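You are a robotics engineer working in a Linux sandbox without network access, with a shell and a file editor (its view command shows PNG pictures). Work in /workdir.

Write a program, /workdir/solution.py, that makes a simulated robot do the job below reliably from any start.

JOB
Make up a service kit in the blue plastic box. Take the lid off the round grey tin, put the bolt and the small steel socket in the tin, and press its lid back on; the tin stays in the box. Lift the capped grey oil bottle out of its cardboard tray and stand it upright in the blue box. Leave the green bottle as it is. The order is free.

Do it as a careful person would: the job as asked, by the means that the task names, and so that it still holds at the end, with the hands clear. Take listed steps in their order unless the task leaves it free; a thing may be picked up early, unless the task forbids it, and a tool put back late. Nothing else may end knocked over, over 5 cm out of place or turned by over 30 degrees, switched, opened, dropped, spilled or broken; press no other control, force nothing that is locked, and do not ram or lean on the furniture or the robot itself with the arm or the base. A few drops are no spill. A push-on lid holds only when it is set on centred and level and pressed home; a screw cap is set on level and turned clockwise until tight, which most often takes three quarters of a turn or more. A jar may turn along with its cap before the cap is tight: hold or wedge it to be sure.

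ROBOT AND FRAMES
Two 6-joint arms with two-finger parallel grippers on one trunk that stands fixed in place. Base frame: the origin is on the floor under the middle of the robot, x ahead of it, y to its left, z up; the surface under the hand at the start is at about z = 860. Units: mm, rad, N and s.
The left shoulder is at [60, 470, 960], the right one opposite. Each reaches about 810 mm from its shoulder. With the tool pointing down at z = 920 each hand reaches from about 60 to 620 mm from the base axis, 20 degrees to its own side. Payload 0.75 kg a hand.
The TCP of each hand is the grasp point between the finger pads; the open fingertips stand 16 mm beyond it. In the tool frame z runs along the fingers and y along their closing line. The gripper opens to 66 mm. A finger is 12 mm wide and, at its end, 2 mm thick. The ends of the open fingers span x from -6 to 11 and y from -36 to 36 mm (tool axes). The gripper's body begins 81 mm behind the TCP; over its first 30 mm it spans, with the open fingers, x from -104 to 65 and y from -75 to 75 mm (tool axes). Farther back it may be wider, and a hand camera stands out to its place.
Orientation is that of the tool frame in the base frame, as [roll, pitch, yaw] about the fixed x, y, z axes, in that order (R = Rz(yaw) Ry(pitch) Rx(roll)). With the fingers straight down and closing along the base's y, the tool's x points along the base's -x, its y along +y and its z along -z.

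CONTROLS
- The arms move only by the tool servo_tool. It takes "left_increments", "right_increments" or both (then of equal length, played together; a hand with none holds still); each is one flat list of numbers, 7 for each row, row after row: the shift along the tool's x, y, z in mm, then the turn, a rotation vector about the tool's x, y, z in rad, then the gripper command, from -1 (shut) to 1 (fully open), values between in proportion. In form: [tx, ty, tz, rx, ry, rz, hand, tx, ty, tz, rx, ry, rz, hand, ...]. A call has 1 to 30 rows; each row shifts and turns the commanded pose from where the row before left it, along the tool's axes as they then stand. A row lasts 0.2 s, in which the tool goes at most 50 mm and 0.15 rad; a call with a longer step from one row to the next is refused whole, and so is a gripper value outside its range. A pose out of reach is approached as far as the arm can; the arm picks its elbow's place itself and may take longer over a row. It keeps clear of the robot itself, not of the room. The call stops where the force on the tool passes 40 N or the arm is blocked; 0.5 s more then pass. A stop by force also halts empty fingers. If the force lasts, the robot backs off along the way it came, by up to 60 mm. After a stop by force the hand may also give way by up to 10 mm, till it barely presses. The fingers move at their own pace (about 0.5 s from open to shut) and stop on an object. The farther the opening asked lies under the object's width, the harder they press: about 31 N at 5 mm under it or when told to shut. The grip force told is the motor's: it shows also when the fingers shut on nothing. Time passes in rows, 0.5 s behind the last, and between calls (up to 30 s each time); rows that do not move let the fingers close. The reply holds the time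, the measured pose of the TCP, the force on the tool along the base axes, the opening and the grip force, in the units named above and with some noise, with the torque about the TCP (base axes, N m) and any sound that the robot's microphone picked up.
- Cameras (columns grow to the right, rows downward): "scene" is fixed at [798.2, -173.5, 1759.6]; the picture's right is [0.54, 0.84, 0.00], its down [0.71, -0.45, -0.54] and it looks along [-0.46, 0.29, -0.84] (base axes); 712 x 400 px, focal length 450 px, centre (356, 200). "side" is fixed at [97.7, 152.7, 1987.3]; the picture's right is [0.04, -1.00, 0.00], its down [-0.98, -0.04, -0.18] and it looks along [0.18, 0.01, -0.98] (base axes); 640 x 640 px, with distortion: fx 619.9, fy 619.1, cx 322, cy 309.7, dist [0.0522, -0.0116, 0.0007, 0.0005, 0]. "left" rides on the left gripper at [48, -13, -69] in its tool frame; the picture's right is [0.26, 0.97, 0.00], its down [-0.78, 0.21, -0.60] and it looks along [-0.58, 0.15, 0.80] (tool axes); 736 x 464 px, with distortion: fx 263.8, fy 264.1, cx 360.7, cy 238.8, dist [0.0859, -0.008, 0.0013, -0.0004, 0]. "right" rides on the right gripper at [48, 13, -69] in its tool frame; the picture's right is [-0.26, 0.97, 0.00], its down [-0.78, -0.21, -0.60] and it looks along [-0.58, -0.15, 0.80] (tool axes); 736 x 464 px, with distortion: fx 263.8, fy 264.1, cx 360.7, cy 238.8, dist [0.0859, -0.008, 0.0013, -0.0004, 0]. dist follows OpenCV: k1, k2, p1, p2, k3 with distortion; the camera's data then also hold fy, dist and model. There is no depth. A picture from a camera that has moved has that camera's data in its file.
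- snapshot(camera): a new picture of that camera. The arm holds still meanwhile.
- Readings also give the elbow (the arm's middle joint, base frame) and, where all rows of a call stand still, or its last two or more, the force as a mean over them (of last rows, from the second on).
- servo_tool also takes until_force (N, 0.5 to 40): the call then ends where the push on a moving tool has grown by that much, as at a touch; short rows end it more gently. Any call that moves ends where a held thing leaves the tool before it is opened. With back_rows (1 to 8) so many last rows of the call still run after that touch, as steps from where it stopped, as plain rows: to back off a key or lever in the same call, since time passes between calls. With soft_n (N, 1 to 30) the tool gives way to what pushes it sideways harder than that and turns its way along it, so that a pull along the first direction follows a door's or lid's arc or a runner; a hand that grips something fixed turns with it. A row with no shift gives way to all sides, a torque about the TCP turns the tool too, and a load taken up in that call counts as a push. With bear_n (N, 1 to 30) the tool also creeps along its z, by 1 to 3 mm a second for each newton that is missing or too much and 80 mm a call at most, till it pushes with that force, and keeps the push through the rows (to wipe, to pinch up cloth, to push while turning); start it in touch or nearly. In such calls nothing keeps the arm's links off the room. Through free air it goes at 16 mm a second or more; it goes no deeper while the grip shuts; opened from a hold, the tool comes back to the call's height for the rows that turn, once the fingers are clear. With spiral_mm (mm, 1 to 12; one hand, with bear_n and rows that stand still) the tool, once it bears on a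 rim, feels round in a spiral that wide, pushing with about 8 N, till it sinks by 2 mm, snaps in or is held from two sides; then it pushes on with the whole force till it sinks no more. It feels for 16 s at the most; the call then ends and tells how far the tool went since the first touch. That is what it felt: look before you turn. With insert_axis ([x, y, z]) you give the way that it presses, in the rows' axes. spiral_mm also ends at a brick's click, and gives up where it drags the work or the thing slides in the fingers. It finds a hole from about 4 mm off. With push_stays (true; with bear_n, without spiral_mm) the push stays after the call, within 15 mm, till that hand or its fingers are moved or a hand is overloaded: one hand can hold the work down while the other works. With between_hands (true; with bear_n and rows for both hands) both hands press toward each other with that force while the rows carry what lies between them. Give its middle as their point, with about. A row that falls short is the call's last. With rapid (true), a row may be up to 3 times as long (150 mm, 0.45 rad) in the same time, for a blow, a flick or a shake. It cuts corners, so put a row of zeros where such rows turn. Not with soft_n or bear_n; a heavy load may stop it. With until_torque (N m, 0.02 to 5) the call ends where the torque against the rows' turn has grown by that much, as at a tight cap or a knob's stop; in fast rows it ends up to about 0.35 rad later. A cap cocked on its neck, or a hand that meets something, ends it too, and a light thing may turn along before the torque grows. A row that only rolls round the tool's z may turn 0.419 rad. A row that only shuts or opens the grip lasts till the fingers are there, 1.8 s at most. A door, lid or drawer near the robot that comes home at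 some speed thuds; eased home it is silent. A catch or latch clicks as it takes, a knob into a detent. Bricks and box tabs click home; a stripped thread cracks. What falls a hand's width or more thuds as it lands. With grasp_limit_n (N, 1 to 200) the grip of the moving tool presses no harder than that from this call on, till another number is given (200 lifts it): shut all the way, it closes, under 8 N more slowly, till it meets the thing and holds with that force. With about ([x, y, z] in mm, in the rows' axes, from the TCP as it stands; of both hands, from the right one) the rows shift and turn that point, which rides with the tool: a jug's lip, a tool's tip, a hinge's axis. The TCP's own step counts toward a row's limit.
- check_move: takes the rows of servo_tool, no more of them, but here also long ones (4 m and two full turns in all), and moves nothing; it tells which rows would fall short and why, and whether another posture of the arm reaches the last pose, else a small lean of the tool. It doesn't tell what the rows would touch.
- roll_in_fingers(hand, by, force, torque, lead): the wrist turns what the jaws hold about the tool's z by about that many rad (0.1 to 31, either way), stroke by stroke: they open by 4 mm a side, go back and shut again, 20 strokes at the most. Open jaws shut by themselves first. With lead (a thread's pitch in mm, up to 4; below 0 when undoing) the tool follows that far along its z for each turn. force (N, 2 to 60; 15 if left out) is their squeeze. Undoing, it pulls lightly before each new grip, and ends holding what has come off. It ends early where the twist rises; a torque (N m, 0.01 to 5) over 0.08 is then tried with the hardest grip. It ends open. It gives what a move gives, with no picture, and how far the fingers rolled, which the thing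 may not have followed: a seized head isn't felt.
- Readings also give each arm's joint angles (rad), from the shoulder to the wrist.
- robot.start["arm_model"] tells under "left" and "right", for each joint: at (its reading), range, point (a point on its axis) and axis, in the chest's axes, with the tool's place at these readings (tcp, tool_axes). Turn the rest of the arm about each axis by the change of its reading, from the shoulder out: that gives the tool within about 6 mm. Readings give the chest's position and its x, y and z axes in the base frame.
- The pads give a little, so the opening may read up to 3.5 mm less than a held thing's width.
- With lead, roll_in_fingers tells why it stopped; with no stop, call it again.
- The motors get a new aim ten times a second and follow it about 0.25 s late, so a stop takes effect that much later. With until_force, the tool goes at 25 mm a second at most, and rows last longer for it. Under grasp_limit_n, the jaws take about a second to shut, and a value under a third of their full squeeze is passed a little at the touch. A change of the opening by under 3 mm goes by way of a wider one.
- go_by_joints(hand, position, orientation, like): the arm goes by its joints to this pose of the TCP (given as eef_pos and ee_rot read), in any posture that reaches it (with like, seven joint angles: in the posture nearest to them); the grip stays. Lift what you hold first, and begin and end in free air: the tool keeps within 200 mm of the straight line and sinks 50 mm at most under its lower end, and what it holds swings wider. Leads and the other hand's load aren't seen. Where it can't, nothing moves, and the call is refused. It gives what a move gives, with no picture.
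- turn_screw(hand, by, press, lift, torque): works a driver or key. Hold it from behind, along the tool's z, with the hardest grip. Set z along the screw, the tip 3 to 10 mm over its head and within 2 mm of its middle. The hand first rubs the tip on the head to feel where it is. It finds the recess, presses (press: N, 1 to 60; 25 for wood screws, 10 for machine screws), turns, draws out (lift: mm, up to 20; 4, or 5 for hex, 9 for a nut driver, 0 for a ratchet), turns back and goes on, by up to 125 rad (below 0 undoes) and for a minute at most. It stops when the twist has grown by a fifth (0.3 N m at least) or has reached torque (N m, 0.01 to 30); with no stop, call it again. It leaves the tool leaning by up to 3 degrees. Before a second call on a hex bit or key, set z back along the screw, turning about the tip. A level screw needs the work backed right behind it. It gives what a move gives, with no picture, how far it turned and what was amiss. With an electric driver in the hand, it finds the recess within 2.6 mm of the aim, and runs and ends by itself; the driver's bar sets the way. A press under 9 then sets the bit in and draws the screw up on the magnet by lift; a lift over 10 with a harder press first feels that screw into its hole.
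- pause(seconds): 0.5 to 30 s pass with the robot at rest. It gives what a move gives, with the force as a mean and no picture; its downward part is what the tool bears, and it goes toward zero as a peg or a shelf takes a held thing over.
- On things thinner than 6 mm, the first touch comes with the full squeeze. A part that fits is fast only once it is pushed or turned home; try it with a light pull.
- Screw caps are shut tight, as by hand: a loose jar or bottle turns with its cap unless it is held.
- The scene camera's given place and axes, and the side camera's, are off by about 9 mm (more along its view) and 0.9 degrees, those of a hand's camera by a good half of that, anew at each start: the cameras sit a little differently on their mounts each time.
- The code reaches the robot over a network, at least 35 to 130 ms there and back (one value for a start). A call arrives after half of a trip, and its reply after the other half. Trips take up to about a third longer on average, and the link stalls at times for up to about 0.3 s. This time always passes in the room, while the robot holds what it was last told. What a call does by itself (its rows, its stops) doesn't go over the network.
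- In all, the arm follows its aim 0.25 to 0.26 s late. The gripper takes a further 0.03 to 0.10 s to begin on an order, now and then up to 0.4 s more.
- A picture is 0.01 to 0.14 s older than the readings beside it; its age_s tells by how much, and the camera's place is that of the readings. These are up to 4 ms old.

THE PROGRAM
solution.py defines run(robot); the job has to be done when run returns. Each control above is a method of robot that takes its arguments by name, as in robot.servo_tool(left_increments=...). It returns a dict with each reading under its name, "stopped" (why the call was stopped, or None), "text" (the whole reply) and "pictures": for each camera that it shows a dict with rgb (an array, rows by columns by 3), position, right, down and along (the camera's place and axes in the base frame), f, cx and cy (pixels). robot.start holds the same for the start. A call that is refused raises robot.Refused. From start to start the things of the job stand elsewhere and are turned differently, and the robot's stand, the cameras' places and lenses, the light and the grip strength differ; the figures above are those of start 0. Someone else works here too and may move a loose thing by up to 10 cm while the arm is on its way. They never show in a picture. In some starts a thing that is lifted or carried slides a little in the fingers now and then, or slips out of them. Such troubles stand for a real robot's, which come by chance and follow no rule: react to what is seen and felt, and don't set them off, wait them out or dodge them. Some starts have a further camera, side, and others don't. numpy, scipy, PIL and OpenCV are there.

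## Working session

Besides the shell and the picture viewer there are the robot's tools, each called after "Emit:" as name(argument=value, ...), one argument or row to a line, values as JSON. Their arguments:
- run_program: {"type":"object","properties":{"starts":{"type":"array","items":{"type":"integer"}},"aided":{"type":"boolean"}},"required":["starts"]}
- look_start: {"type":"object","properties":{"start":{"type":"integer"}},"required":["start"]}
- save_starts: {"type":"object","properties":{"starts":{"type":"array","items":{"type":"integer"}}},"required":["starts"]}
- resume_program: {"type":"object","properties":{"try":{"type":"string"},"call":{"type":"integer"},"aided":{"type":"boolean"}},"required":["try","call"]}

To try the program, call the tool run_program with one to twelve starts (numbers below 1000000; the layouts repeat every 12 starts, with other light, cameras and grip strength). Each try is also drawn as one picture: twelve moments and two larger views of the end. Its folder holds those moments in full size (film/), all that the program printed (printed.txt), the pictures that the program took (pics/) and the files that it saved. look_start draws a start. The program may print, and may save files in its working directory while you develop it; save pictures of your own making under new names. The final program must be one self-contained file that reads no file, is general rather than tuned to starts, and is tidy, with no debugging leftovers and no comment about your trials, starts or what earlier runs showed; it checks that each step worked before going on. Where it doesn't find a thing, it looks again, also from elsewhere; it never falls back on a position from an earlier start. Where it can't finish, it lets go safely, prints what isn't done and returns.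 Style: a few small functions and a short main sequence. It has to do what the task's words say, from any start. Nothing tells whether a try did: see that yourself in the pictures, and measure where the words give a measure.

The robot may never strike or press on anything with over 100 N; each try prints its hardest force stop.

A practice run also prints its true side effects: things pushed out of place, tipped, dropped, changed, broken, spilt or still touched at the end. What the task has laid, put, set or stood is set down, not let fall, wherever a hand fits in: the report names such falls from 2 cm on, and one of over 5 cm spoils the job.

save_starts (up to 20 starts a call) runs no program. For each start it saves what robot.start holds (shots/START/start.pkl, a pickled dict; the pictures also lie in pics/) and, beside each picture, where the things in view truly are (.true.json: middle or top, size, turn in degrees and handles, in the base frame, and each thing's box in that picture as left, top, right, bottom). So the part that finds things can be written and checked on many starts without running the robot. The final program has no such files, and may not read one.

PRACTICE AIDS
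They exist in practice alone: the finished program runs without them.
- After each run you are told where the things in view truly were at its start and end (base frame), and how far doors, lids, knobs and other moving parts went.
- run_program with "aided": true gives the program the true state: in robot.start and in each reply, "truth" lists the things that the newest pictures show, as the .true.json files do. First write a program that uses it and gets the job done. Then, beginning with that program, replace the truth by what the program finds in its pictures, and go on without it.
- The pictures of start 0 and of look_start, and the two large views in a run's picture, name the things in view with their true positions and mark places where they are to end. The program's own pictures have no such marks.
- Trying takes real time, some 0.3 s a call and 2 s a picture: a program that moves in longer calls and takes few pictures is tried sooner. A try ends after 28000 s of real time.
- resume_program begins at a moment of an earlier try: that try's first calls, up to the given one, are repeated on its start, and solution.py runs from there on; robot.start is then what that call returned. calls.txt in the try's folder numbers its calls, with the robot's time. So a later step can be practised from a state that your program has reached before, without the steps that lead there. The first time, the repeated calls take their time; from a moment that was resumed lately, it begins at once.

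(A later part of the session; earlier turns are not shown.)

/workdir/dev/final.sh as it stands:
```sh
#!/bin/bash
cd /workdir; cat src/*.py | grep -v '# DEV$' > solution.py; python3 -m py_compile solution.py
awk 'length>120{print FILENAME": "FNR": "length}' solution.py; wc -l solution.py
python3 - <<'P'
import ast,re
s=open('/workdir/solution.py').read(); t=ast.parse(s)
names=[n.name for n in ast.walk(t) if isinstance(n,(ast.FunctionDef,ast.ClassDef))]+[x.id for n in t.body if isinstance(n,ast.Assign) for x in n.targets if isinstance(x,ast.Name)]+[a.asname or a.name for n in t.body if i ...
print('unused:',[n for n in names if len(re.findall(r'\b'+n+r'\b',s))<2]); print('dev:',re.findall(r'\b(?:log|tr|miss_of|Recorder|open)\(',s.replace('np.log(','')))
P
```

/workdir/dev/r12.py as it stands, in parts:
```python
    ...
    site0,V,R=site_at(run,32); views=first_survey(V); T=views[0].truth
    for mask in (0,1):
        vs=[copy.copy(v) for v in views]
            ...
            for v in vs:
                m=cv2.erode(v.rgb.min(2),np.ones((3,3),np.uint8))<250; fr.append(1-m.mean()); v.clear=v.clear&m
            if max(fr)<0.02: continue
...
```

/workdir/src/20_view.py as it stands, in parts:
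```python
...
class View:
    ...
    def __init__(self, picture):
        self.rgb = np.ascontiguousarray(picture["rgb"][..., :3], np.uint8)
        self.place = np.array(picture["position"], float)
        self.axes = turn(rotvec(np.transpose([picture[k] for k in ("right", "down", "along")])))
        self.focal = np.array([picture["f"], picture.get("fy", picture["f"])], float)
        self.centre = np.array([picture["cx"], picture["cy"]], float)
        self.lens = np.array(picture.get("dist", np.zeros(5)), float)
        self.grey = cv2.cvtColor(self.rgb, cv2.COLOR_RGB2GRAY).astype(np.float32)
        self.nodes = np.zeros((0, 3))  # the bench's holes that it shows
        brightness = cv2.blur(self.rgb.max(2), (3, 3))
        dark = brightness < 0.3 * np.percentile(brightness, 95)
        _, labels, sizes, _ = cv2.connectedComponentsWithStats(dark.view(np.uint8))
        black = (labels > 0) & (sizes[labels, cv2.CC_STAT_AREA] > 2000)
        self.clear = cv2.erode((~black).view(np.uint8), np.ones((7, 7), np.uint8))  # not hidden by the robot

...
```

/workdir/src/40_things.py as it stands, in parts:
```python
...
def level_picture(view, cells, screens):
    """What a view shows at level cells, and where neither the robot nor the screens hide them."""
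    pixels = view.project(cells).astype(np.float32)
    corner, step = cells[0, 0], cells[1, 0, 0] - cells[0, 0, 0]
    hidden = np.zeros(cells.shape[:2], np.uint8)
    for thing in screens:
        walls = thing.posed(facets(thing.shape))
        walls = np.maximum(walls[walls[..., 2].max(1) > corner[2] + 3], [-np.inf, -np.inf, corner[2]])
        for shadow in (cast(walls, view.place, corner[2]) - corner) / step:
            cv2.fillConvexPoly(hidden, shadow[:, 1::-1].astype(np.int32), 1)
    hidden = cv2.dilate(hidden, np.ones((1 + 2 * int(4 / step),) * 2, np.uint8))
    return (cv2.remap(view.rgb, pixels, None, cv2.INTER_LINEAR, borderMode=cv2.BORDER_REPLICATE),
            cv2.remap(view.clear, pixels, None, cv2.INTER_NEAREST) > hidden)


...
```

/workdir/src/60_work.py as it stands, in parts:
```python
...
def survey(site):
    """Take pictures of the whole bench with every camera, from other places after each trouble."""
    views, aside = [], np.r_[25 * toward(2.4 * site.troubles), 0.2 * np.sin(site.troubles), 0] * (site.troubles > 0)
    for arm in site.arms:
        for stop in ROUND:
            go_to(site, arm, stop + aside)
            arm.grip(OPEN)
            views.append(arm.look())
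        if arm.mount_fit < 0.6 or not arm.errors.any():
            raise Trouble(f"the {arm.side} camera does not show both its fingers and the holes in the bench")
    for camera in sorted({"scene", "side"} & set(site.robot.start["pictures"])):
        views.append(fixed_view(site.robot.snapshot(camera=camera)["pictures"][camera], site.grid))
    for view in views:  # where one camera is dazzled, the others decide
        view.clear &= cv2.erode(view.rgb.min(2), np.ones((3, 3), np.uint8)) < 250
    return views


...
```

```bash
cd /workdir && python3 - <<'P'
p='src/60_work.py'; s=open(p).read()
old='''        view.clear &= cv2.erode(view.rgb.min(2), np.ones((3, 3), np.uint8)) < 250
'''
new='''        view.clear[cv2.erode(view.rgb.min(2), np.ones((3, 3))) >= 250] *= 0.03
'''
assert old in s; open(p,'w').write(s.replace(old,new))
p='src/20_view.py'; s=open(p).read()
old='''cv2.erode((~black).view(np.uint8), np.ones((7, 7), np.uint8))  # not hidden by the robot'''
new='''cv2.erode((~black).astype(np.float32), np.ones((7, 7)))  # 0 where the robot hides the view'''
assert old in s; open(p,'w').write(s.replace(old,new))
p='src/40_things.py'; s=open(p).read()
old='''cv2.remap(view.clear, pixels, None, cv2.INTER_NEAREST) > hidden)'''
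new='''cv2.remap(view.clear, pixels, None, cv2.INTER_NEAREST) * (hidden == 0))'''
assert old in s; s=s.replace(old,new)
old='''"""What a view shows at level cells, and where neither the robot nor the screens hide them."""'''
new='''"""What a view shows at level cells, and how clearly: not at all where the robot or the screens hide them."""'''
assert old in s; s=s.replace(old,new)
open(p,'w').write(s)
p='dev/r12.py'; s=open(p).read()
s=s.replace("v.clear=v.clear&m","v.clear=v.clear*np.where(m,1,0.03).astype(np.float32)").replace("for mask in (0,1)","for mask in (1,)").replace("<0.02","<0.05")
open(p,'w').write(s)
P
grep -n "\.clear" src/*.py
(OMP_NUM_THREADS=1 python3 dev/r12.py 0 > /tmp/r12a.txt 2>&1 & OMP_NUM_THREADS=1 python3 dev/r12.py 1 > /tmp/r12b.txt 2>&1; wait); cat /tmp/r12a.txt /tmp/r12b.txt; cat dev/dry.py
```

```text
src/20_view.py:20:        self.clear = cv2.erode((~black).astype(np.float32), np.ones((7, 7)))  # 0 where the robot hides the view
src/40_things.py:135:            cv2.remap(view.clear, pixels, None, cv2.INTER_NEAREST) * (hidden == 0))
src/60_work.py:33:        view.clear[cv2.erode(view.rgb.min(2), np.ones((3, 3))) >= 250] *= 0.03
2024 1 0.06 box 0.24 0.4 | tray 0.25 5.2 | oil  0.65 0.8 | gree 0.75 1.4 | tin 0.77 0.3 | lid 0.77 0.3 | bolt 0.52 0.5 | sock 0.58 0.3 [ 396. -342.]
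109 1 0.05 box 0.20 0.3 | tray 0.23 1.8 | oil  0.56 1.1 | gree 0.49 1.4 | tin 0.80 0.3 | lid 0.80 0.3 | bolt 0.43 1.6 | sock 0.65 0.2 [ 384. -342.]
30 1 0.11 box 0.27 0.3 | tray 0.23 3.2 | oil  0.49 0.7 | gree 0.57 1.4 | tin 0.61 0.3 | lid 0.61 0.3 | bolt 0.43 0.4 | sock 0.50 0.8 [ 324. -330.]
33 1 0.05 box 0.26 0.7 | tray 0.26 2.6 | oil  0.47 1.2 | gree 0.59 0.6 | tin 0.76 0.3 | lid 0.76 0.3 | bolt 0.51 1.1 | sock 0.61 0.6 [ 420. -342.]
1202 1 0.24 box 0.27 0.9 | tray 0.27 3.8 | oil  0.45 1.0 | gree 0.30 0.6 | tin 0.57 0.2 | lid 0.57 0.2 | bolt 0.37 0.4 | sock 0.64 0.6 [ 432. -372.]
2017 1 0.07 box 0.26 0.2 | tray 0.24 4.2 | oil  0.58 0.7 | gree 0.55 1.0 | tin 0.80 0.5 | lid 0.80 0.5 | bolt 0.45 0.7 | sock 0.60 0.3 [ 402. -342.]
2039 1 0.07 box 0.17 0.8 | tray 0.20 3.2 | oil  0.58 0.5 | gree 0.50 1.1 | tin 0.81 0.4 | lid 0.81 0.4 | bolt 0.49 0.7 | sock 0.62 0.9 [ 330. -360.]
102 1 0.06 box 0.19 1.1 | tray 0.21 3.8 | oil  0.48 0.4 | gree 0.50 1.4 | tin 0.65 0.2 | lid 0.65 0.2 | bolt 0.48 0.5 | sock 0.41 0.8 [ 402. -354.]
104 1 0.10 box 0.23 0.3 | tray 0.24 1.3 | oil  0.68 1.1 | gree 0.55 1.6 | tin 0.78 0.3 | lid 0.78 0.3 | bolt 0.48 0.9 | sock 0.54 0.3 [ 318. -312.]
48 1 0.05 box 0.22 0.4 | tray 0.21 3.1 | oil  0.53 0.1 | gree 0.53 1.9 | tin 0.74 0.2 | lid 0.74 0.2 | bolt 0.46 0.8 | sock 0.51 0.5 [ 396. -330.]
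exec(open('/workdir/dev/data.py').read())
import time,traceback,types
VERB='-v' in sys.argv
def log(*a):
    if VERB and 'settle' not in str(a[0]) or str(a[0])[:4] in ('PICK','TROU','   r','   c') and 'chose' not in a[0] and 'cov' not in a[0]: print(' ',*[round(x,1) if isinstance(x,float) else x for x in a])
def tr(*a): pass
def miss_of(*a): return ''
NAMES={'box':'parts box','tray':'spare cardboard tray','oil bottle':'slideway oil bottle','green bottle':'coolant bottle','tin':'bolt tin','lid':'lid','bolt':'bolt','socket':'socket'}
class Dry:
    Refused=ZeroDivisionError
    def __init__(s,start):
        s.start=start; s.a={k:Arm(types.SimpleNamespace(robot=s),k) for k in ('left','right')}; s.n=0; s.rows=0; s.cov=0
    def servo_tool(s,**k):
        (key,rows),=k.items(); side=key.split('_')[0]; a=s.a[side]; p,A=a.read; rows=np.reshape(rows,(-1,7)); s.n+=1; s.rows+=len(rows)
        assert length(rows[:,:3]).max()<50 and length(rows[:,3:6]).max()<0.15,(length(rows[:,:3]).max(),length(rows[:,3:6]).max())
        for r in rows: p=p+A@r[:3]; A=A@turn(r[3:6])
        a.read=p,A; q=a.plain_joints(p,A); q=a.plain_joints(2*p-a.chain(q)[0],A)
        w=max(33*(rows[-1,6]+1),s.width)
        return {side+'_eef_pos':p,side+'_ee_rot':Rotation.from_matrix(A).as_euler('xyz'),side+'_wrist_force':np.zeros(3),side+'_width':w,side+'_joint angles':np.insert(q,2,0),'stopped':None,'heard':'snap' if 0 else None}
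Recorder=lambda r:r; PLAY=PLAY*0.02
Arm.register=lambda *a:None
Arm.look=lambda *a:None
def confirm(site,thing,view):
    if thing.hold: site.robot.width=thing.hold.width-1
def refined(t,v):
    for a in SITE.arms: a.sounds='snap'
    return t.moved(t.place,t.yaw,1)
def spot(t,*a): return t
_lower=lower_into_tin
def lower_into_tin(site,arm): _lower(site,arm); site.robot.cov+=800
def covered_area(*a): return R.cov
def find_things(site):
    global SITE; SITE=site
    if site.troubles: raise KeyError
    for arm in site.arms:
        for stop in ROUND: go_to(site,arm,stop)
    site.views=[v for k,v in V.items() if k[1:] in('s1','s2','s3','park') or k=='scene']
    if site.box.score:
        site.views=[v for k,v in V.items() if k[1:] in('s1','s2','s3','park') or k=='scene']; return
    for t in site.things:
        tt=T[NAMES[t.name]]; t.place=at_height(tt['centre'],t.place[2]); t.yaw=np.radians(tt['yaw']+90*(t.name=='tray')); t.score=1
    HOOK(site)
HOOK=lambda site:None
if __name__=='__main__':
  for r,V,T,g in dataset([a for a in sys.argv[1:] if a[0]!='-']):
    print('==',r,int(r)%12); t=time.time()
    S=pickle.load(open(f'/workdir/shots/{int(r)%12}/start.pkl','rb')); R=Dry(S); R.width=0
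    try: run(R)
    except KeyError: pass
    except Exception: traceback.print_exc()
    print('  ',R.n,'calls',R.rows,'rows %.0fs'%(time.time()-t))
```

```bash
cd /workdir && bash dev/final.sh && cp solution.py dev/final_v2.py
```

```text
1222 solution.py
unused: []
dev: []
```

Emit:
run_program(
  starts=[3001,3002,3003,3004,3005,3006,3007,3008,3009,3010,3011,3012],
  aided=false,
)

```text
start 3001: the program ran to its end; ended at 1180 s after 423 calls; force stops 0; side effects: none; picture: runs/026_start3001/film.png
truly, at the start (base frame, mm): bolt tin middle [450.0, -130.0, 899.0], turned -90.0 degrees; bolt middle [238.0, 106.0, 869.0], turned -40.0 degrees; socket middle [284.0, 189.0, 874.0], turned 162.0 degrees; slideway oil bottle middle [469.0, 192.0, 974.0], turned 109.0 degrees; box top [450.0, -70.0, 864.0], turned -90.0 degrees; coolant bottle middle [473.0, 486.0, 974.0], turned -110.0 degrees; lid middle [469.0, 192.0, 1078.0], turned 109.0 degrees; lid middle [450.0, -130.0, 942.0], turned -90.0 degrees; parts box middle [450.0, -70.0, 897.0], turned -90.0 degrees; spare cardboard tray middle [430.0, 340.0, 886.0], turned 0.0 degrees; lid middle [473.0, 486.0, 1078.0], turned -110.0 degrees; inspection card middle [595.0, -190.0, 860.0], turned -86.0 degrees; sanding block middle [640.0, -50.0, 875.0], turned -5.0 degrees
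truly, at the end (base frame, mm): bolt tin middle [451.0, -130.0, 899.0], turned -90.0 degrees; slideway oil bottle middle [449.0, -13.0, 975.0], turned 93.0 degrees; box top [450.0, -70.0, 864.0], turned -90.0 degrees; coolant bottle middle [473.0, 486.0, 974.0], turned -110.0 degrees; lid middle [473.0, 486.0, 1078.0], turned -110.0 degrees; tarnished aluminium block middle [330.0, -500.0, 870.0], turned -90.0 degrees; spare cardboard tray middle [430.0, 340.0, 886.0], turned 0.0 degrees; aluminium block middle [450.0, -500.0, 870.0], turned -90.0 degrees; lid middle [451.0, -130.0, 942.0], turned -89.0 degrees
truly, parts that move: degreaser bottle trigger turns from 0 (shut) to 20 (open) degrees: -0 at the start, -0 to -0 on the way, -0 at the end; bench scale tare button slides from 0 (shut) to 2 (open) mm: -0 at the start, -0 to -0 on the way, -0 at the end
Trouble: the bolt slipped out of the fingers.
Trouble: the socket is not where it should be.
Trouble: the lid is not home.
The kit is made up.

start 3002: the program ran to its end; ended at 640 s after 226 calls; force stops 0; side effects: none; picture: runs/026_start3002/film.png
truly, at the start (base frame, mm): bolt tin middle [450.0, -180.0, 899.0], turned -90.0 degrees; bolt middle [240.0, -39.0, 869.0], turned 136.0 degrees; socket middle [272.0, 84.0, 874.0], turned -7.0 degrees; slideway oil bottle middle [482.0, 224.0, 974.0], turned -68.0 degrees; box top [450.0, -120.0, 864.0], turned -90.0 degrees; coolant bottle middle [473.0, 383.0, 974.0], turned -42.0 degrees; lid middle [482.0, 224.0, 1078.0], turned -68.0 degrees; lid middle [450.0, -180.0, 942.0], turned -90.0 degrees; parts box middle [450.0, -120.0, 897.0], turned -90.0 degrees; spare cardboard tray middle [430.0, 290.0, 886.0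], turned 0.0 degrees; lid middle [473.0, 383.0, 1078.0], turned -42.0 degrees; inspection card middle [595.0, -240.0, 860.0], turned -86.0 degrees; aluminium block middle [597.0, 285.0, 908.0], turned -90.0 degrees; tarnished aluminium block middle [330.0, -550.0, 870.0], turned -90.0 degrees; aluminium block middle [597.0, 284.0, 889.0], turned -90.0 degrees
truly, at the end (base frame, mm): bolt tin middle [452.0, -177.0, 899.0], turned -90.0 degrees; slideway oil bottle middle [448.0, -61.0, 975.0], turned -91.0 degrees; box top [450.0, -120.0, 864.0], turned -90.0 degrees; coolant bottle middle [473.0, 383.0, 974.0], turned -42.0 degrees; lid middle [473.0, 383.0, 1078.0], turned -42.0 degrees; tarnished aluminium block middle [330.0, -550.0, 870.0], turned -90.0 degrees; spare cardboard tray middle [430.0, 290.0, 886.0], turned 0.0 degrees; aluminium block middle [450.0, -550.0, 870.0], turned -90.0 degrees; lid middle [452.0, -177.0, 942.0], turned -90.0 degrees; lid middle [448.0, -61.0, 1079.0], turned -91.0 degrees; aluminium block middle [597.0, 385.0, 908.0], turned -90.0 degrees
truly, parts that move: degreaser bottle trigger turns from 0 (shut) to 20 (open) degrees: -0 at the start, -0 to -0 on the way, -0 at the end; bench scale tare button slides from 0 (shut) to 2 (open) mm: -0 at the start, -0 to -0 on the way, -0 at the end
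Trouble: the bolt is not where it should be.
The kit is made up.

start 3003: the program ran to its end; ended at 505 s after 192 calls; force stops 0; side effects: none; picture: runs/026_start3003/film.png
truly, at the start (base frame, mm): bolt tin middle [450.0, -180.0, 899.0], turned -90.0 degrees; bolt middle [254.0, 43.0, 869.0], turned 81.0 degrees; socket middle [249.0, 155.0, 874.0], turned 84.0 degrees; slideway oil bottle middle [434.0, 207.0, 974.0], turned 41.0 degrees; box top [450.0, -120.0, 864.0], turned -90.0 degrees; coolant bottle middle [465.0, 408.0, 974.0], turned -51.0 degrees; lid middle [434.0, 207.0, 1078.0], turned 41.0 degrees; lid middle [450.0, -180.0, 942.0], turned -90.0 degrees; parts box middle [450.0, -120.0, 897.0], turned -90.0 degrees; spare cardboard tray middle [430.0, 290.0, 886.0], turned 0.0 degrees; lid middle [465.0, 408.0, 1078.0], turned -51.0 degrees; aluminium block middle [597.0, 285.0, 908.0], turned -90.0 degrees; inspection card middle [595.0, -240.0, 860.0], turned -86.0 degrees; aluminium block middle [597.0, 284.0, 889.0], turned -90.0 degrees; sanding block middle [640.0, -100.0, 875.0], turned -5.0 degrees
truly, at the end (base frame, mm): bolt tin middle [452.0, -179.0, 899.0], turned -90.0 degrees; slideway oil bottle middle [454.0, -61.0, 975.0], turned 21.0 degrees; box top [450.0, -120.0, 864.0], turned -90.0 degrees; coolant bottle middle [465.0, 408.0, 974.0], turned -51.0 degrees; lid middle [465.0, 408.0, 1078.0], turned -51.0 degrees; tarnished aluminium block middle [330.0, -550.0, 870.0], turned -90.0 degrees; spare cardboard tray middle [430.0, 290.0, 886.0], turned 0.0 degrees; aluminium block middle [450.0, -550.0, 870.0], turned -90.0 degrees; lid middle [452.0, -179.0, 942.0], turned -91.0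 degrees; lid middle [454.0, -61.0, 1079.0], turned 21.0 degrees; aluminium block middle [597.0, 385.0, 908.0], turned -90.0 degrees
truly, parts that move: degreaser bottle trigger turns from 0 (shut) to 20 (open) degrees: -0 at the start, -0 to -0 on the way, -0 at the end; bench scale tare button slides from 0 (shut) to 2 (open) mm: -0 at the start, -0 to -0 on the way, -0 at the end
The kit is made up.

start 3004: the program ran to its end; ended at 500 s after 190 calls; force stops 0; side effects: none; picture: runs/026_start3004/film.png
truly, at the start (base frame, mm): bolt tin middle [450.0, -130.0, 899.0], turned -90.0 degrees; bolt middle [281.0, 27.0, 869.0], turned -82.0 degrees; socket middle [246.0, 145.0, 874.0], turned 17.0 degrees; slideway oil bottle middle [450.0, 170.0, 974.0], turned -173.0 degrees; box top [450.0, -70.0, 864.0], turned -90.0 degrees; coolant bottle middle [436.0, 299.0, 974.0], turned 89.0 degrees; lid middle [450.0, 170.0, 1078.0], turned -173.0 degrees; lid middle [450.0, -130.0, 942.0], turned -90.0 degrees; lid middle [436.0, 299.0, 1078.0], turned 89.0 degrees; parts box middle [450.0, -70.0, 897.0], turned -90.0 degrees; spare cardboard tray middle [430.0, 340.0, 886.0], turned 0.0 degrees; inspection card middle [595.0, -190.0, 860.0], turned -86.0 degrees
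truly, at the end (base frame, mm): bolt tin middle [451.0, -129.0, 899.0], turned -91.0 degrees; slideway oil bottle middle [455.0, -8.0, 975.0], turned 158.0 degrees; box top [450.0, -70.0, 864.0], turned -90.0 degrees; coolant bottle middle [436.0, 299.0, 974.0], turned 89.0 degrees; lid middle [436.0, 299.0, 1078.0], turned 89.0 degrees; tarnished aluminium block middle [330.0, -500.0, 870.0], turned -90.0 degrees; spare cardboard tray middle [430.0, 340.0, 886.0], turned 0.0 degrees; aluminium block middle [450.0, -500.0, 870.0], turned -90.0 degrees; lid middle [451.0, -129.0, 942.0], turned -90.0 degrees
truly, parts that move: degreaser bottle trigger turns from 0 (shut) to 20 (open) degrees: -0 at the start, -0 to -0 on the way, -0 at the end; bench scale tare button slides from 0 (shut) to 2 (open) mm: -0 at the start, -0 to -0 on the way, -0 at the end
The kit is made up.

start 3005: the program ran to its end; ended at 649 s after 233 calls; force stops 0; side effects: none; picture: runs/026_start3005/film.png
truly, at the start (base frame, mm): bolt tin middle [446.0, -178.0, 899.0], turned -88.0 degrees; bolt middle [237.0, 56.0, 869.0], turned -38.0 degrees; socket middle [406.0, 128.0, 874.0], turned 146.0 degrees; slideway oil bottle middle [400.0, 240.0, 974.0], turned -43.0 degrees; box top [444.0, -118.0, 864.0], turned -88.0 degrees; coolant bottle middle [392.0, 549.0, 974.0], turned -113.0 degrees; lid middle [400.0, 240.0, 1078.0], turned -43.0 degrees; lid middle [446.0, -178.0, 942.0], turned -88.0 degrees; parts box middle [444.0, -118.0, 897.0], turned -88.0 degrees; spare cardboard tray middle [430.0, 390.0, 886.0], turned 0.0 degrees; inspection card middle [595.0, -140.0, 860.0], turned -86.0 degrees; tarnished aluminium block middle [330.0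, -450.0, 870.0], turned -90.0 degrees; lid middle [392.0, 549.0, 1078.0], turned -113.0 degrees
truly, at the end (base frame, mm): bolt tin middle [449.0, -177.0, 899.0], turned -88.0 degrees; slideway oil bottle middle [440.0, -60.0, 975.0], turned -63.0 degrees; box top [444.0, -118.0, 864.0], turned -88.0 degrees; coolant bottle middle [392.0, 549.0, 974.0], turned -113.0 degrees; lid middle [392.0, 549.0, 1078.0], turned -113.0 degrees; tarnished aluminium block middle [330.0, -450.0, 870.0], turned -90.0 degrees; spare cardboard tray middle [430.0, 390.0, 886.0], turned 0.0 degrees; aluminium block middle [450.0, -450.0, 870.0], turned -90.0 degrees; lid middle [449.0, -177.0, 942.0], turned -88.0 degrees; lid middle [440.0, -60.0, 1079.0], turned -63.0 degrees; aluminium block middle [597.0, 385.0, 908.0], turned -90.0 degrees; aluminium block middle [597.0, 485.0, 908.0], turned -90.0 degrees
truly, parts that move: degreaser bottle trigger turns from 0 (shut) to 20 (open) degrees: -0 at the start, -0 to -0 on the way, -0 at the end; bench scale tare button slides from 0 (shut) to 2 (open) mm: -0 at the start, -0 to -0 on the way, -0 at the end
The kit is made up.

start 3006: the program ran to its end; ended at 512 s after 194 calls; force stops 0; side effects: none; picture: runs/026_start3006/film.png
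truly, at the start (base frame, mm): bolt tin middle [445.0, -151.0, 899.0], turned -87.0 degrees; bolt middle [263.0, -27.0, 869.0], turned -120.0 degrees; socket middle [284.0, 44.0, 874.0], turned -17.0 degrees; slideway oil bottle middle [456.0, 252.0, 974.0], turned -20.0 degrees; box top [442.0, -91.0, 864.0], turned -87.0 degrees; coolant bottle middle [466.0, 479.0, 974.0], turned -106.0 degrees; lid middle [445.0, -151.0, 942.0], turned -87.0 degrees; lid middle [456.0, 252.0, 1078.0], turned -20.0 degrees; parts box middle [442.0, -91.0, 897.0], turned -87.0 degrees; inspection card middle [595.0, -190.0, 860.0], turned -86.0 degrees; spare cardboard tray middle [430.0, 340.0, 886.0], turned 0.0 degrees; tarnished aluminium block middle [330.0, -500.0, 870.0], turned -90.0 degrees; sanding block middle [640.0, -50.0, 875.0], turned -5.0 degrees; aluminium block middle [450.0, -500.0, 870.0], turned -90.0 degrees
truly, at the end (base frame, mm): bolt tin middle [442.0, -148.0, 899.0], turned -89.0 degrees; slideway oil bottle middle [438.0, -29.0, 975.0], turned -44.0 degrees; box top [442.0, -91.0, 864.0], turned -87.0 degrees; coolant bottle middle [466.0, 479.0, 974.0], turned -106.0 degrees; lid middle [466.0, 479.0, 1078.0], turned -106.0 degrees; tarnished aluminium block middle [330.0, -500.0, 870.0], turned -90.0 degrees; spare cardboard tray middle [430.0, 340.0, 886.0], turned 0.0 degrees; aluminium block middle [450.0, -500.0, 870.0], turned -90.0 degrees; lid middle [442.0, -148.0, 942.0], turned -88.0 degrees; aluminium block middle [597.0, 435.0, 908.0], turned -90.0 degrees; lid middle [438.0, -29.0, 1079.0], turned -44.0 degrees
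truly, parts that move: degreaser bottle trigger turns from 0 (shut) to 20 (open) degrees: -0 at the start, -0 to -0 on the way, -0 at the end; bench scale tare button slides from 0 (shut) to 2 (open) mm: -0 at the start, -0 to -0 on the way, -0 at the end
The kit is made up.

start 3007: the program ran to its end; ended at 586 s after 222 calls; force stops 0; side effects: none; picture: runs/026_start3007/film.png
truly, at the start (base frame, mm): bolt tin middle [459.0, -44.0, 899.0], turned 101.0 degrees; bolt middle [279.0, 56.0, 869.0], turned 101.0 degrees; socket middle [275.0, 145.0, 874.0], turned -90.0 degrees; slideway oil bottle middle [463.0, 242.0, 974.0], turned -44.0 degrees; box top [470.0, -103.0, 864.0], turned 101.0 degrees; coolant bottle middle [505.0, 410.0, 974.0], turned 163.0 degrees; lid middle [463.0, 242.0, 1078.0], turned -44.0 degrees; lid middle [459.0, -44.0, 942.0], turned 101.0 degrees; parts box middle [470.0, -103.0, 897.0], turned 101.0 degrees; lid middle [505.0, 410.0, 1078.0], turned 163.0 degrees; spare cardboard tray middle [480.0, 390.0, 886.0], turned 0.0 degrees
truly, at the end (base frame, mm): bolt tin middle [460.0, -38.0, 899.0], turned 102.0 degrees; slideway oil bottle middle [480.0, -156.0, 975.0], turned -98.0 degrees; box top [470.0, -103.0, 864.0], turned 101.0 degrees; coolant bottle middle [505.0, 410.0, 974.0], turned 163.0 degrees; lid middle [505.0, 410.0, 1078.0], turned 163.0 degrees; tarnished aluminium block middle [380.0, -450.0, 870.0], turned -90.0 degrees; spare cardboard tray middle [480.0, 390.0, 886.0], turned 0.0 degrees; lid middle [480.0, -156.0, 1079.0], turned -98.0 degrees; aluminium block middle [500.0, -450.0, 870.0], turned -90.0 degrees
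truly, parts that move: degreaser bottle trigger turns from 0 (shut) to 20 (open) degrees: -0 at the start, -0 to -0 on the way, -0 at the end; bench scale tare button slides from 0 (shut) to 2 (open) mm: -0 at the start, -0 to -0 on the way, -0 at the end
The kit is made up.

start 3008: the program ran to its end; ended at 529 s after 197 calls; force stops 0; side effects: none; picture: runs/026_start3008/film.png
truly, at the start (base frame, mm): bolt tin middle [450.0, -130.0, 899.0], turned -90.0 degrees; bolt middle [300.0, -129.0, 869.0], turned 101.0 degrees; socket middle [265.0, 152.0, 874.0], turned -155.0 degrees; slideway oil bottle middle [401.0, 284.0, 974.0], turned 122.0 degrees; box top [450.0, -70.0, 864.0], turned -90.0 degrees; coolant bottle middle [436.0, 449.0, 974.0], turned -96.0 degrees; lid middle [450.0, -130.0, 942.0], turned -90.0 degrees; lid middle [401.0, 284.0, 1078.0], turned 122.0 degrees; parts box middle [450.0, -70.0, 897.0], turned -90.0 degrees; inspection card middle [595.0, -190.0, 860.0], turned -86.0 degrees; spare cardboard tray middle [430.0, 340.0, 886.0], turned 0.0 degrees; lid middle [436.0, 449.0, 1078.0], turned -96.0 degrees; tarnished aluminium block middle [330.0, -500.0, 870.0], turned -90.0 degrees; aluminium block middle [450.0, -500.0, 870.0], turned -90.0 degrees; sanding block middle [640.0, -50.0, 875.0], turned -5.0 degrees
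truly, at the end (base frame, mm): bolt tin middle [451.0, -127.0, 899.0], turned -89.0 degrees; slideway oil bottle middle [452.0, -12.0, 975.0], turned 100.0 degrees; box top [450.0, -70.0, 864.0], turned -90.0 degrees; coolant bottle middle [436.0, 449.0, 974.0], turned -96.0 degrees; lid middle [436.0, 449.0, 1078.0], turned -96.0 degrees; tarnished aluminium block middle [330.0, -500.0, 870.0], turned -90.0 degrees; spare cardboard tray middle [430.0, 340.0, 886.0], turned 0.0 degrees; aluminium block middle [450.0, -500.0, 870.0], turned -90.0 degrees; lid middle [451.0, -127.0, 942.0], turned -90.0 degrees; aluminium block middle [597.0, 436.0, 908.0], turned -90.0 degrees
truly, parts that move: degreaser bottle trigger turns from 0 (shut) to 20 (open) degrees: -0 at the start, -0 to -0 on the way, -0 at the end; bench scale tare button slides from 0 (shut) to 2 (open) mm: -0 at the start, -0 to -0 on the way, -0 at the end
The kit is made up.

start 3009: the program ran to its end; ended at 513 s after 186 calls; force stops 0; side effects: none; picture: runs/026_start3009/film.png
truly, at the start (base frame, mm): bolt tin middle [450.0, -130.0, 899.0], turned -90.0 degrees; bolt middle [241.0, -3.0, 869.0], turned -121.0 degrees; socket middle [280.0, -68.0, 874.0], turned 166.0 degrees; slideway oil bottle middle [444.0, 250.0, 974.0], turned -143.0 degrees; box top [450.0, -70.0, 864.0], turned -90.0 degrees; coolant bottle middle [421.0, 365.0, 974.0], turned 178.0 degrees; lid middle [450.0, -130.0, 942.0], turned -90.0 degrees; lid middle [444.0, 250.0, 1078.0], turned -143.0 degrees; parts box middle [450.0, -70.0, 897.0], turned -90.0 degrees; lid middle [421.0, 365.0, 1078.0], turned 178.0 degrees; spare cardboard tray middle [430.0, 340.0, 886.0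], turned 0.0 degrees; inspection card middle [595.0, -190.0, 860.0], turned -86.0 degrees; tarnished aluminium block middle [330.0, -500.0, 870.0], turned -90.0 degrees; sanding block middle [640.0, -50.0, 875.0], turned -5.0 degrees; aluminium block middle [450.0, -500.0, 870.0], turned -90.0 degrees
truly, at the end (base frame, mm): bolt tin middle [455.0, -129.0, 899.0], turned -91.0 degrees; slideway oil bottle middle [454.0, -11.0, 975.0], turned 179.0 degrees; box top [450.0, -70.0, 864.0], turned -90.0 degrees; coolant bottle middle [421.0, 365.0, 974.0], turned 178.0 degrees; lid middle [421.0, 365.0, 1078.0], turned 178.0 degrees; tarnished aluminium block middle [330.0, -500.0, 870.0], turned -90.0 degrees; spare cardboard tray middle [430.0, 340.0, 886.0], turned 0.0 degrees; aluminium block middle [450.0, -500.0, 870.0], turned -90.0 degrees; lid middle [455.0, -129.0, 942.0], turned -91.0 degrees; aluminium block middle [597.0, 436.0, 908.0], turned -90.0 degrees
truly, parts that move: degreaser bottle trigger turns from 0 (shut) to 20 (open) degrees: -0 at the start, -0 to -0 on the way, -0 at the end; bench scale tare button slides from 0 (shut) to 2 (open) mm: -0 at the start, -0 to -0 on the way, -0 at the end
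The kit is made up.

start 3010: the program ran to its end; ended at 754 s after 281 calls; force stops 0; side effects: none; picture: runs/026_start3010/film.png
truly, at the start (base frame, mm): bolt tin middle [500.0, -130.0, 899.0], turned -90.0 degrees; bolt middle [323.0, -111.0, 869.0], turned 142.0 degrees; socket middle [356.0, -52.0, 874.0], turned 153.0 degrees; slideway oil bottle middle [500.0, 194.0, 974.0], turned -97.0 degrees; box top [500.0, -70.0, 864.0], turned -90.0 degrees; coolant bottle middle [461.0, 379.0, 974.0], turned 52.0 degrees; lid middle [500.0, 194.0, 1078.0], turned -97.0 degrees; lid middle [500.0, -130.0, 942.0], turned -90.0 degrees; parts box middle [500.0, -70.0, 897.0], turned -90.0 degrees; lid middle [461.0, 379.0, 1078.0], turned 52.0 degrees; spare cardboard tray middle [480.0, 340.0, 886.0], turned 0.0 degrees; tarnished aluminium block middle [380.0, -500.0, 870.0], turned -90.0 degrees
truly, at the end (base frame, mm): bolt tin middle [498.0, -135.0, 899.0], turned -89.0 degrees; slideway oil bottle middle [501.0, -11.0, 975.0], turned -112.0 degrees; box top [500.0, -70.0, 864.0], turned -90.0 degrees; coolant bottle middle [461.0, 379.0, 974.0], turned 52.0 degrees; lid middle [461.0, 379.0, 1078.0], turned 52.0 degrees; tarnished aluminium block middle [380.0, -500.0, 870.0], turned -90.0 degrees; spare cardboard tray middle [480.0, 340.0, 886.0], turned 0.0 degrees; aluminium block middle [500.0, -500.0, 870.0], turned -90.0 degrees; lid middle [498.0, -135.0, 942.0], turned -88.0 degrees
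truly, parts that move: degreaser bottle trigger turns from 0 (shut) to 20 (open) degrees: -0 at the start, -0 to -0 on the way, -0 at the end; bench scale tare button slides from 0 (shut) to 2 (open) mm: -0 at the start, -0 to -0 on the way, -0 at the end
Trouble: the lid is not home.
The kit is made up.

start 3011: the program ran to its end; ended at 491 s after 189 calls; force stops 0; side effects: none; picture: runs/026_start3011/film.png
truly, at the start (base frame, mm): bolt tin middle [450.0, -130.0, 899.0], turned -90.0 degrees; bolt middle [307.0, -130.0, 869.0], turned 104.0 degrees; socket middle [275.0, 25.0, 874.0], turned -179.0 degrees; slideway oil bottle middle [477.0, 179.0, 974.0], turned 102.0 degrees; box top [450.0, -70.0, 864.0], turned -90.0 degrees; coolant bottle middle [457.0, 364.0, 974.0], turned 169.0 degrees; lid middle [477.0, 179.0, 1078.0], turned 101.0 degrees; lid middle [450.0, -130.0, 942.0], turned -90.0 degrees; parts box middle [450.0, -70.0, 897.0], turned -90.0 degrees; lid middle [457.0, 364.0, 1078.0], turned 169.0 degrees; spare cardboard tray middle [430.0, 340.0, 886.0], turned 0.0 degrees; inspection card middle [595.0, -190.0, 860.0], turned -86.0 degrees; tarnished aluminium block middle [330.0, -500.0, 870.0], turned -90.0 degrees; aluminium block middle [450.0, -500.0, 870.0], turned -90.0 degrees; sanding block middle [640.0, -50.0, 875.0], turned -5.0 degrees
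truly, at the end (base frame, mm): bolt tin middle [450.0, -129.0, 899.0], turned -90.0 degrees; slideway oil bottle middle [450.0, -8.0, 975.0], turned 86.0 degrees; box top [450.0, -70.0, 864.0], turned -90.0 degrees; coolant bottle middle [457.0, 364.0, 974.0], turned 169.0 degrees; lid middle [457.0, 364.0, 1078.0], turned 169.0 degrees; tarnished aluminium block middle [330.0, -500.0, 870.0], turned -90.0 degrees; spare cardboard tray middle [430.0, 340.0, 886.0], turned 0.0 degrees; aluminium block middle [450.0, -500.0, 870.0], turned -90.0 degrees; lid middle [450.0, -129.0, 942.0], turned -90.0 degrees
truly, parts that move: degreaser bottle trigger turns from 0 (shut) to 20 (open) degrees: -0 at the start, -0 to -0 on the way, -0 at the end; bench scale tare button slides from 0 (shut) to 2 (open) mm: -0 at the start, -0 to -0 on the way, -0 at the end
The kit is made up.

start 3012: the program ran to its end; ended at 530 s after 200 calls; force stops 0; side effects: none; picture: runs/026_start3012/film.png
truly, at the start (base frame, mm): bolt tin middle [450.0, -130.0, 899.0], turned -90.0 degrees; bolt middle [275.0, -54.0, 869.0], turned -31.0 degrees; socket middle [259.0, 136.0, 874.0], turned -120.0 degrees; slideway oil bottle middle [443.0, 230.0, 974.0], turned -92.0 degrees; box top [450.0, -70.0, 864.0], turned -90.0 degrees; coolant bottle middle [464.0, 490.0, 974.0], turned -131.0 degrees; lid middle [443.0, 230.0, 1078.0], turned -92.0 degrees; lid middle [450.0, -130.0, 942.0], turned -90.0 degrees; parts box middle [450.0, -70.0, 897.0], turned -90.0 degrees; spare cardboard tray middle [430.0, 340.0, 886.0], turned 0.0 degrees; inspection card middle [595.0, -190.0, 860.0], turned -86.0 degrees; sanding block middle [640.0, -50.0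, 875.0], turned -5.0 degrees; lid middle [464.0, 490.0, 1078.0], turned -131.0 degrees
truly, at the end (base frame, mm): bolt tin middle [455.0, -127.0, 899.0], turned -90.0 degrees; slideway oil bottle middle [447.0, -15.0, 975.0], turned -109.0 degrees; box top [450.0, -70.0, 864.0], turned -90.0 degrees; coolant bottle middle [464.0, 490.0, 974.0], turned -130.0 degrees; lid middle [464.0, 490.0, 1078.0], turned -130.0 degrees; tarnished aluminium block middle [330.0, -500.0, 870.0], turned -90.0 degrees; spare cardboard tray middle [430.0, 340.0, 886.0], turned 0.0 degrees; aluminium block middle [450.0, -500.0, 870.0], turned -90.0 degrees; lid middle [455.0, -127.0, 942.0], turned -90.0 degrees; aluminium block middle [597.0, 436.0, 908.0], turned -90.0 degrees
truly, parts that move: degreaser bottle trigger turns from 0 (shut) to 20 (open) degrees: -0 at the start, -0 to -0 on the way, -0 at the end; bench scale tare button slides from 0 (shut) to 2 (open) mm: -0 at the start, -0 to -0 on the way, -0 at the end
The kit is made up.
```

```bash
cd /workdir && cmp solution.py dev/final_v2.py && ls runs/026_start3001 runs/026_start3001/film | head -40 && ls runs/026_start3001/pics | tr '\n' ' ' && echo && head -5 runs/026_start3001/calls.txt | cut -c1-300
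```

```text
runs/026_start3001:
calls.txt
film
film.png
pics
printed.txt
solution.py

runs/026_start3001/film:
00_0s.png
01_43s.png
02_95s.png
03_139s.png
04_206s.png
05_292s.png
06_432s.png
07_586s.png
08_815s.png
09_910s.png
10_1073s.png
11_1180s.png
000_left.json 000_left.png 000_right.json 000_right.png 000_scene.json 000_scene.png 000_side.json 000_side.png 003_right.json 003_right.png 006_right.json 006_right.png 009_right.json 009_right.png 013_right.json 013_right.png 016_left.json 016_left.png 019_left.json 019_left.png 022_left.json 022_left.png 026_left.json 026_left.png 027_scene.json 027_scene.png 028_side.json 028_side.png 034_right.json 034_right.png 036_right.json 036_right.png 059_right.json 059_right.png 074_right.json 074_right.png 075_right.json 075_right.png 079_right.json 079_right.png 083_right.json 083_right.png 105_right.json 105_right.png 107_right.json 107_right.png 110_right.json 110_right.png 113_right.json 113_right.png 118_left.json 118_left.png 121_left.json 121_left.png 123_left.json 123_left.png 127_left.json 127_left.png 128_scene.json 128_scene.png 129_side.json 129_side.png 134_right.json 134_right.png 139_right.json 139_right.png 141_right.json 141_right.png 157_right.json 157_right.png 166_right.json 166_right.png 167_right.json 167_right.png 176_left.json 176_left.png 179_left.json 179_left.png 194_left.json 194_left.png 217_right.json 217_right.png 220_right.json 220_right.png 224_right.json 224_right.png 227_right.json 227_right.png 229_right.json 229_right.png 233_right.json 233_right.png 238_left.json 238_left.png 242_left.json 242_left.png 244_left.json 244_left.png 247_left.json 247_left.png 248_scene.json 248_scene.png 249_side.json 249_side.png 253_right.json 253_right.png 258_right.json 258_right.png 261_right.json 261_right.png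 270_right.json 270_right.png 279_right.json 279_right.png 280_right.json 280_right.png 283_right.json 283_right.png 285_right.json 285_right.png 299_right.json 299_right.png 310_right.json 310_right.png 313_right.json 313_right.png 315_right.json 315_right.png 317_right.json 317_right.png 320_right.json 320_right.png 323_right.json 323_right.png 327_left.json 327_left.png 329_left.json 329_left.png 331_left.json 331_left.png 335_left.json 335_left.png 336_scene.json 336_scene.png 337_side.json 337_side.png 342_right.json 342_right.png 345_right.json 345_right.png 362_right.json 362_right.png 374_right.json 374_right.png 377_right.json 377_right.png 379_right.json 379_right.png 391_right.json 391_right.png 411_right.json 411_right.png 414_right.json 414_right.png 417_right.json 417_right.png 419_right.json 419_right.png 421_right.json 421_right.png 424_right.json 424_right.png 428_left.json 428_left.png 430_left.json 430_left.png 432_left.json 432_left.png 436_left.json 436_left.png 437_scene.json 437_scene.png 438_side.json 438_side.png 442_left.json 442_left.png 446_left.json 446_left.png 462_left.json 462_left.png 471_left.json 471_left.png 
1 8.3 s servo_tool
2 8.3 s snapshot
3 15.1 s servo_tool
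4 15.2 s snapshot
5 21.3 s servo_tool
```

View /workdir/runs/026_start3001/film.png

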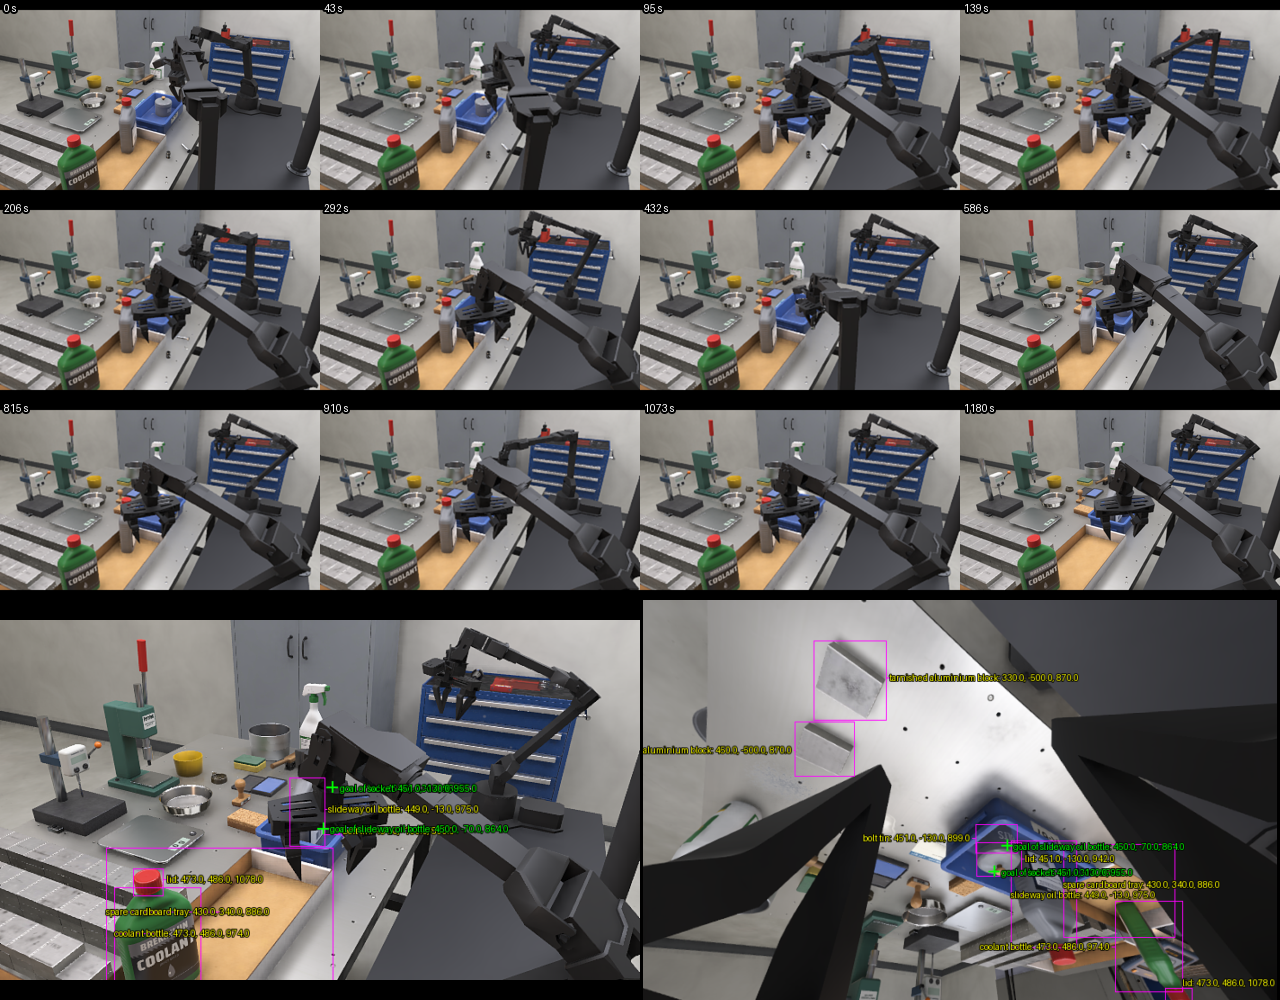

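View /workdir/runs/026_start3010/film.png

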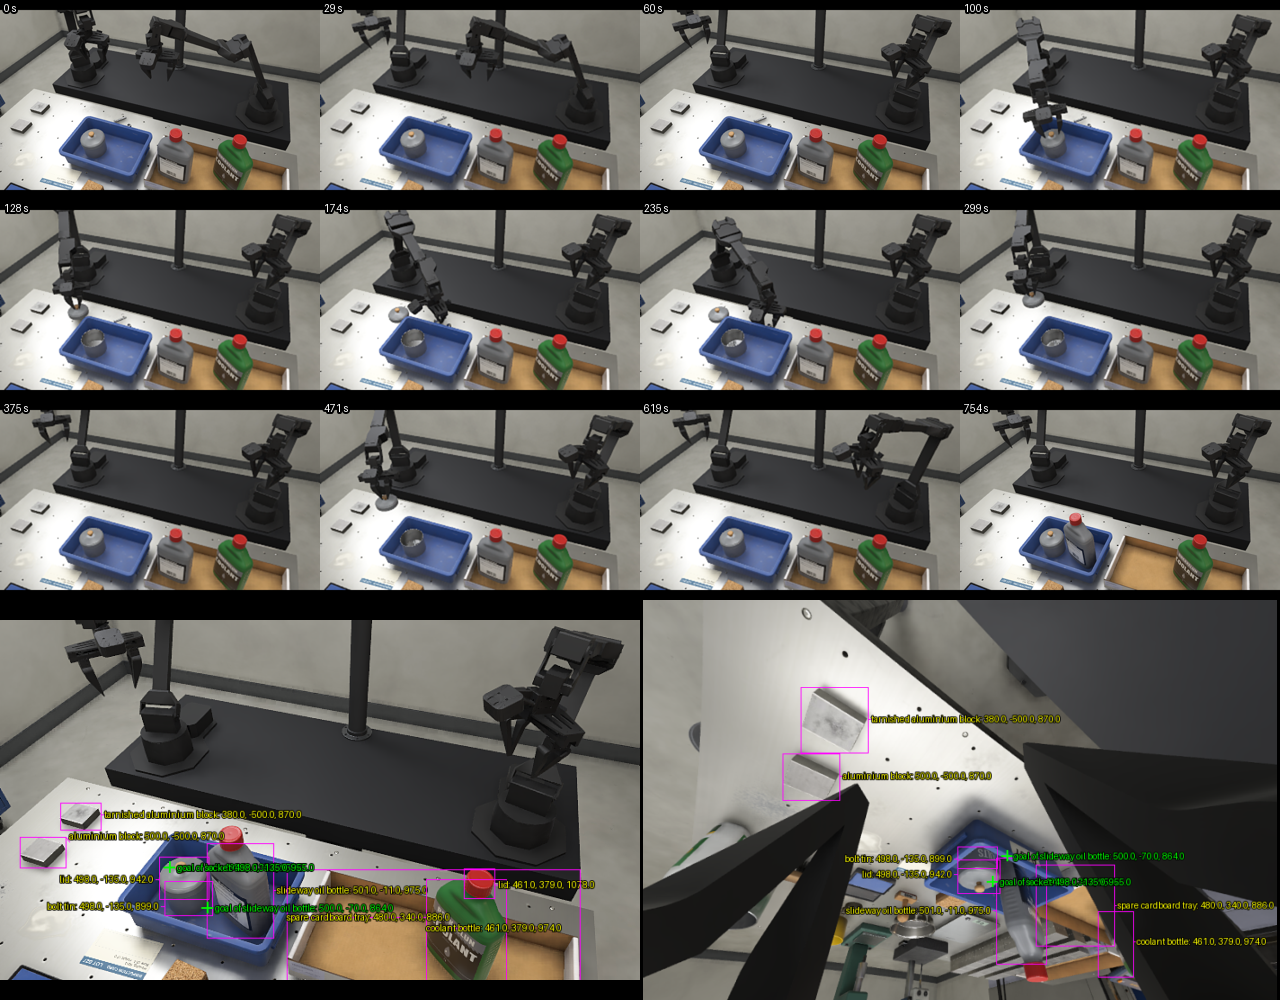

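```bash
cd /workdir && cat > dev/inside.py <<'P'
import sys,glob,os,cv2,numpy as np
runs=sorted(glob.glob('/workdir/runs/%s*'%sys.argv[1])); tiles=[]
for d in runs:
    P=sorted(glob.glob(d+'/pics/*.png')); P=[p for p in P if 'side' not in os.path.basename(p)]
    k=max(i for i,p in enumerate(P) if 'scene' in p)
    p=P[k-8-6]; im=cv2.imread(p)[60:400,170:570].copy()
    cv2.putText(im,d.split('start')[-1]+' '+os.path.basename(p)[:-4],(5,20),0,0.7,(0,255,255),2); tiles.append(im)
while len(tiles)%4: tiles.append(tiles[0]*0)
cv2.imwrite('/tmp/inside.png',np.vstack([np.hstack(tiles[i:i+4]) for i in range(0,len(tiles),4)]))
P
python3 dev/inside.py 026; sed -n 95,125p runs/026_start3010/calls.txt | cut -c1-200; grep -c . runs/026_start3010/calls.txt; grep -i "snap\b\|heard\|pop\|thud" runs/026_start30*/calls.txt | head
```

```text
95 237.4 s servo_tool
96 238.9 s servo_tool
97 242.3 s servo_tool
98 245.5 s servo_tool
99 252.2 s servo_tool
100 254.5 s servo_tool
101 254.6 s snapshot
102 255.8 s servo_tool
103 257.0 s servo_tool
104 260.8 s servo_tool
105 262.8 s servo_tool
106 265.9 s servo_tool
107 267.9 s servo_tool
108 269.5 s servo_tool
109 269.5 s snapshot
110 270.2 s snapshot
111 278.2 s servo_tool
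112 282.3 s servo_tool
113 282.4 s snapshot
114 285.4 s servo_tool
115 286.5 s servo_tool
116 286.6 s snapshot
117 288.4 s servo_tool
118 289.8 s servo_tool
119 290.8 s servo_tool
120 292.3 s servo_tool
121 295.7 s servo_tool
122 298.7 s servo_tool
123 305.2 s servo_tool
124 311.8 s servo_tool
125 315.4 s servo_tool
281
```

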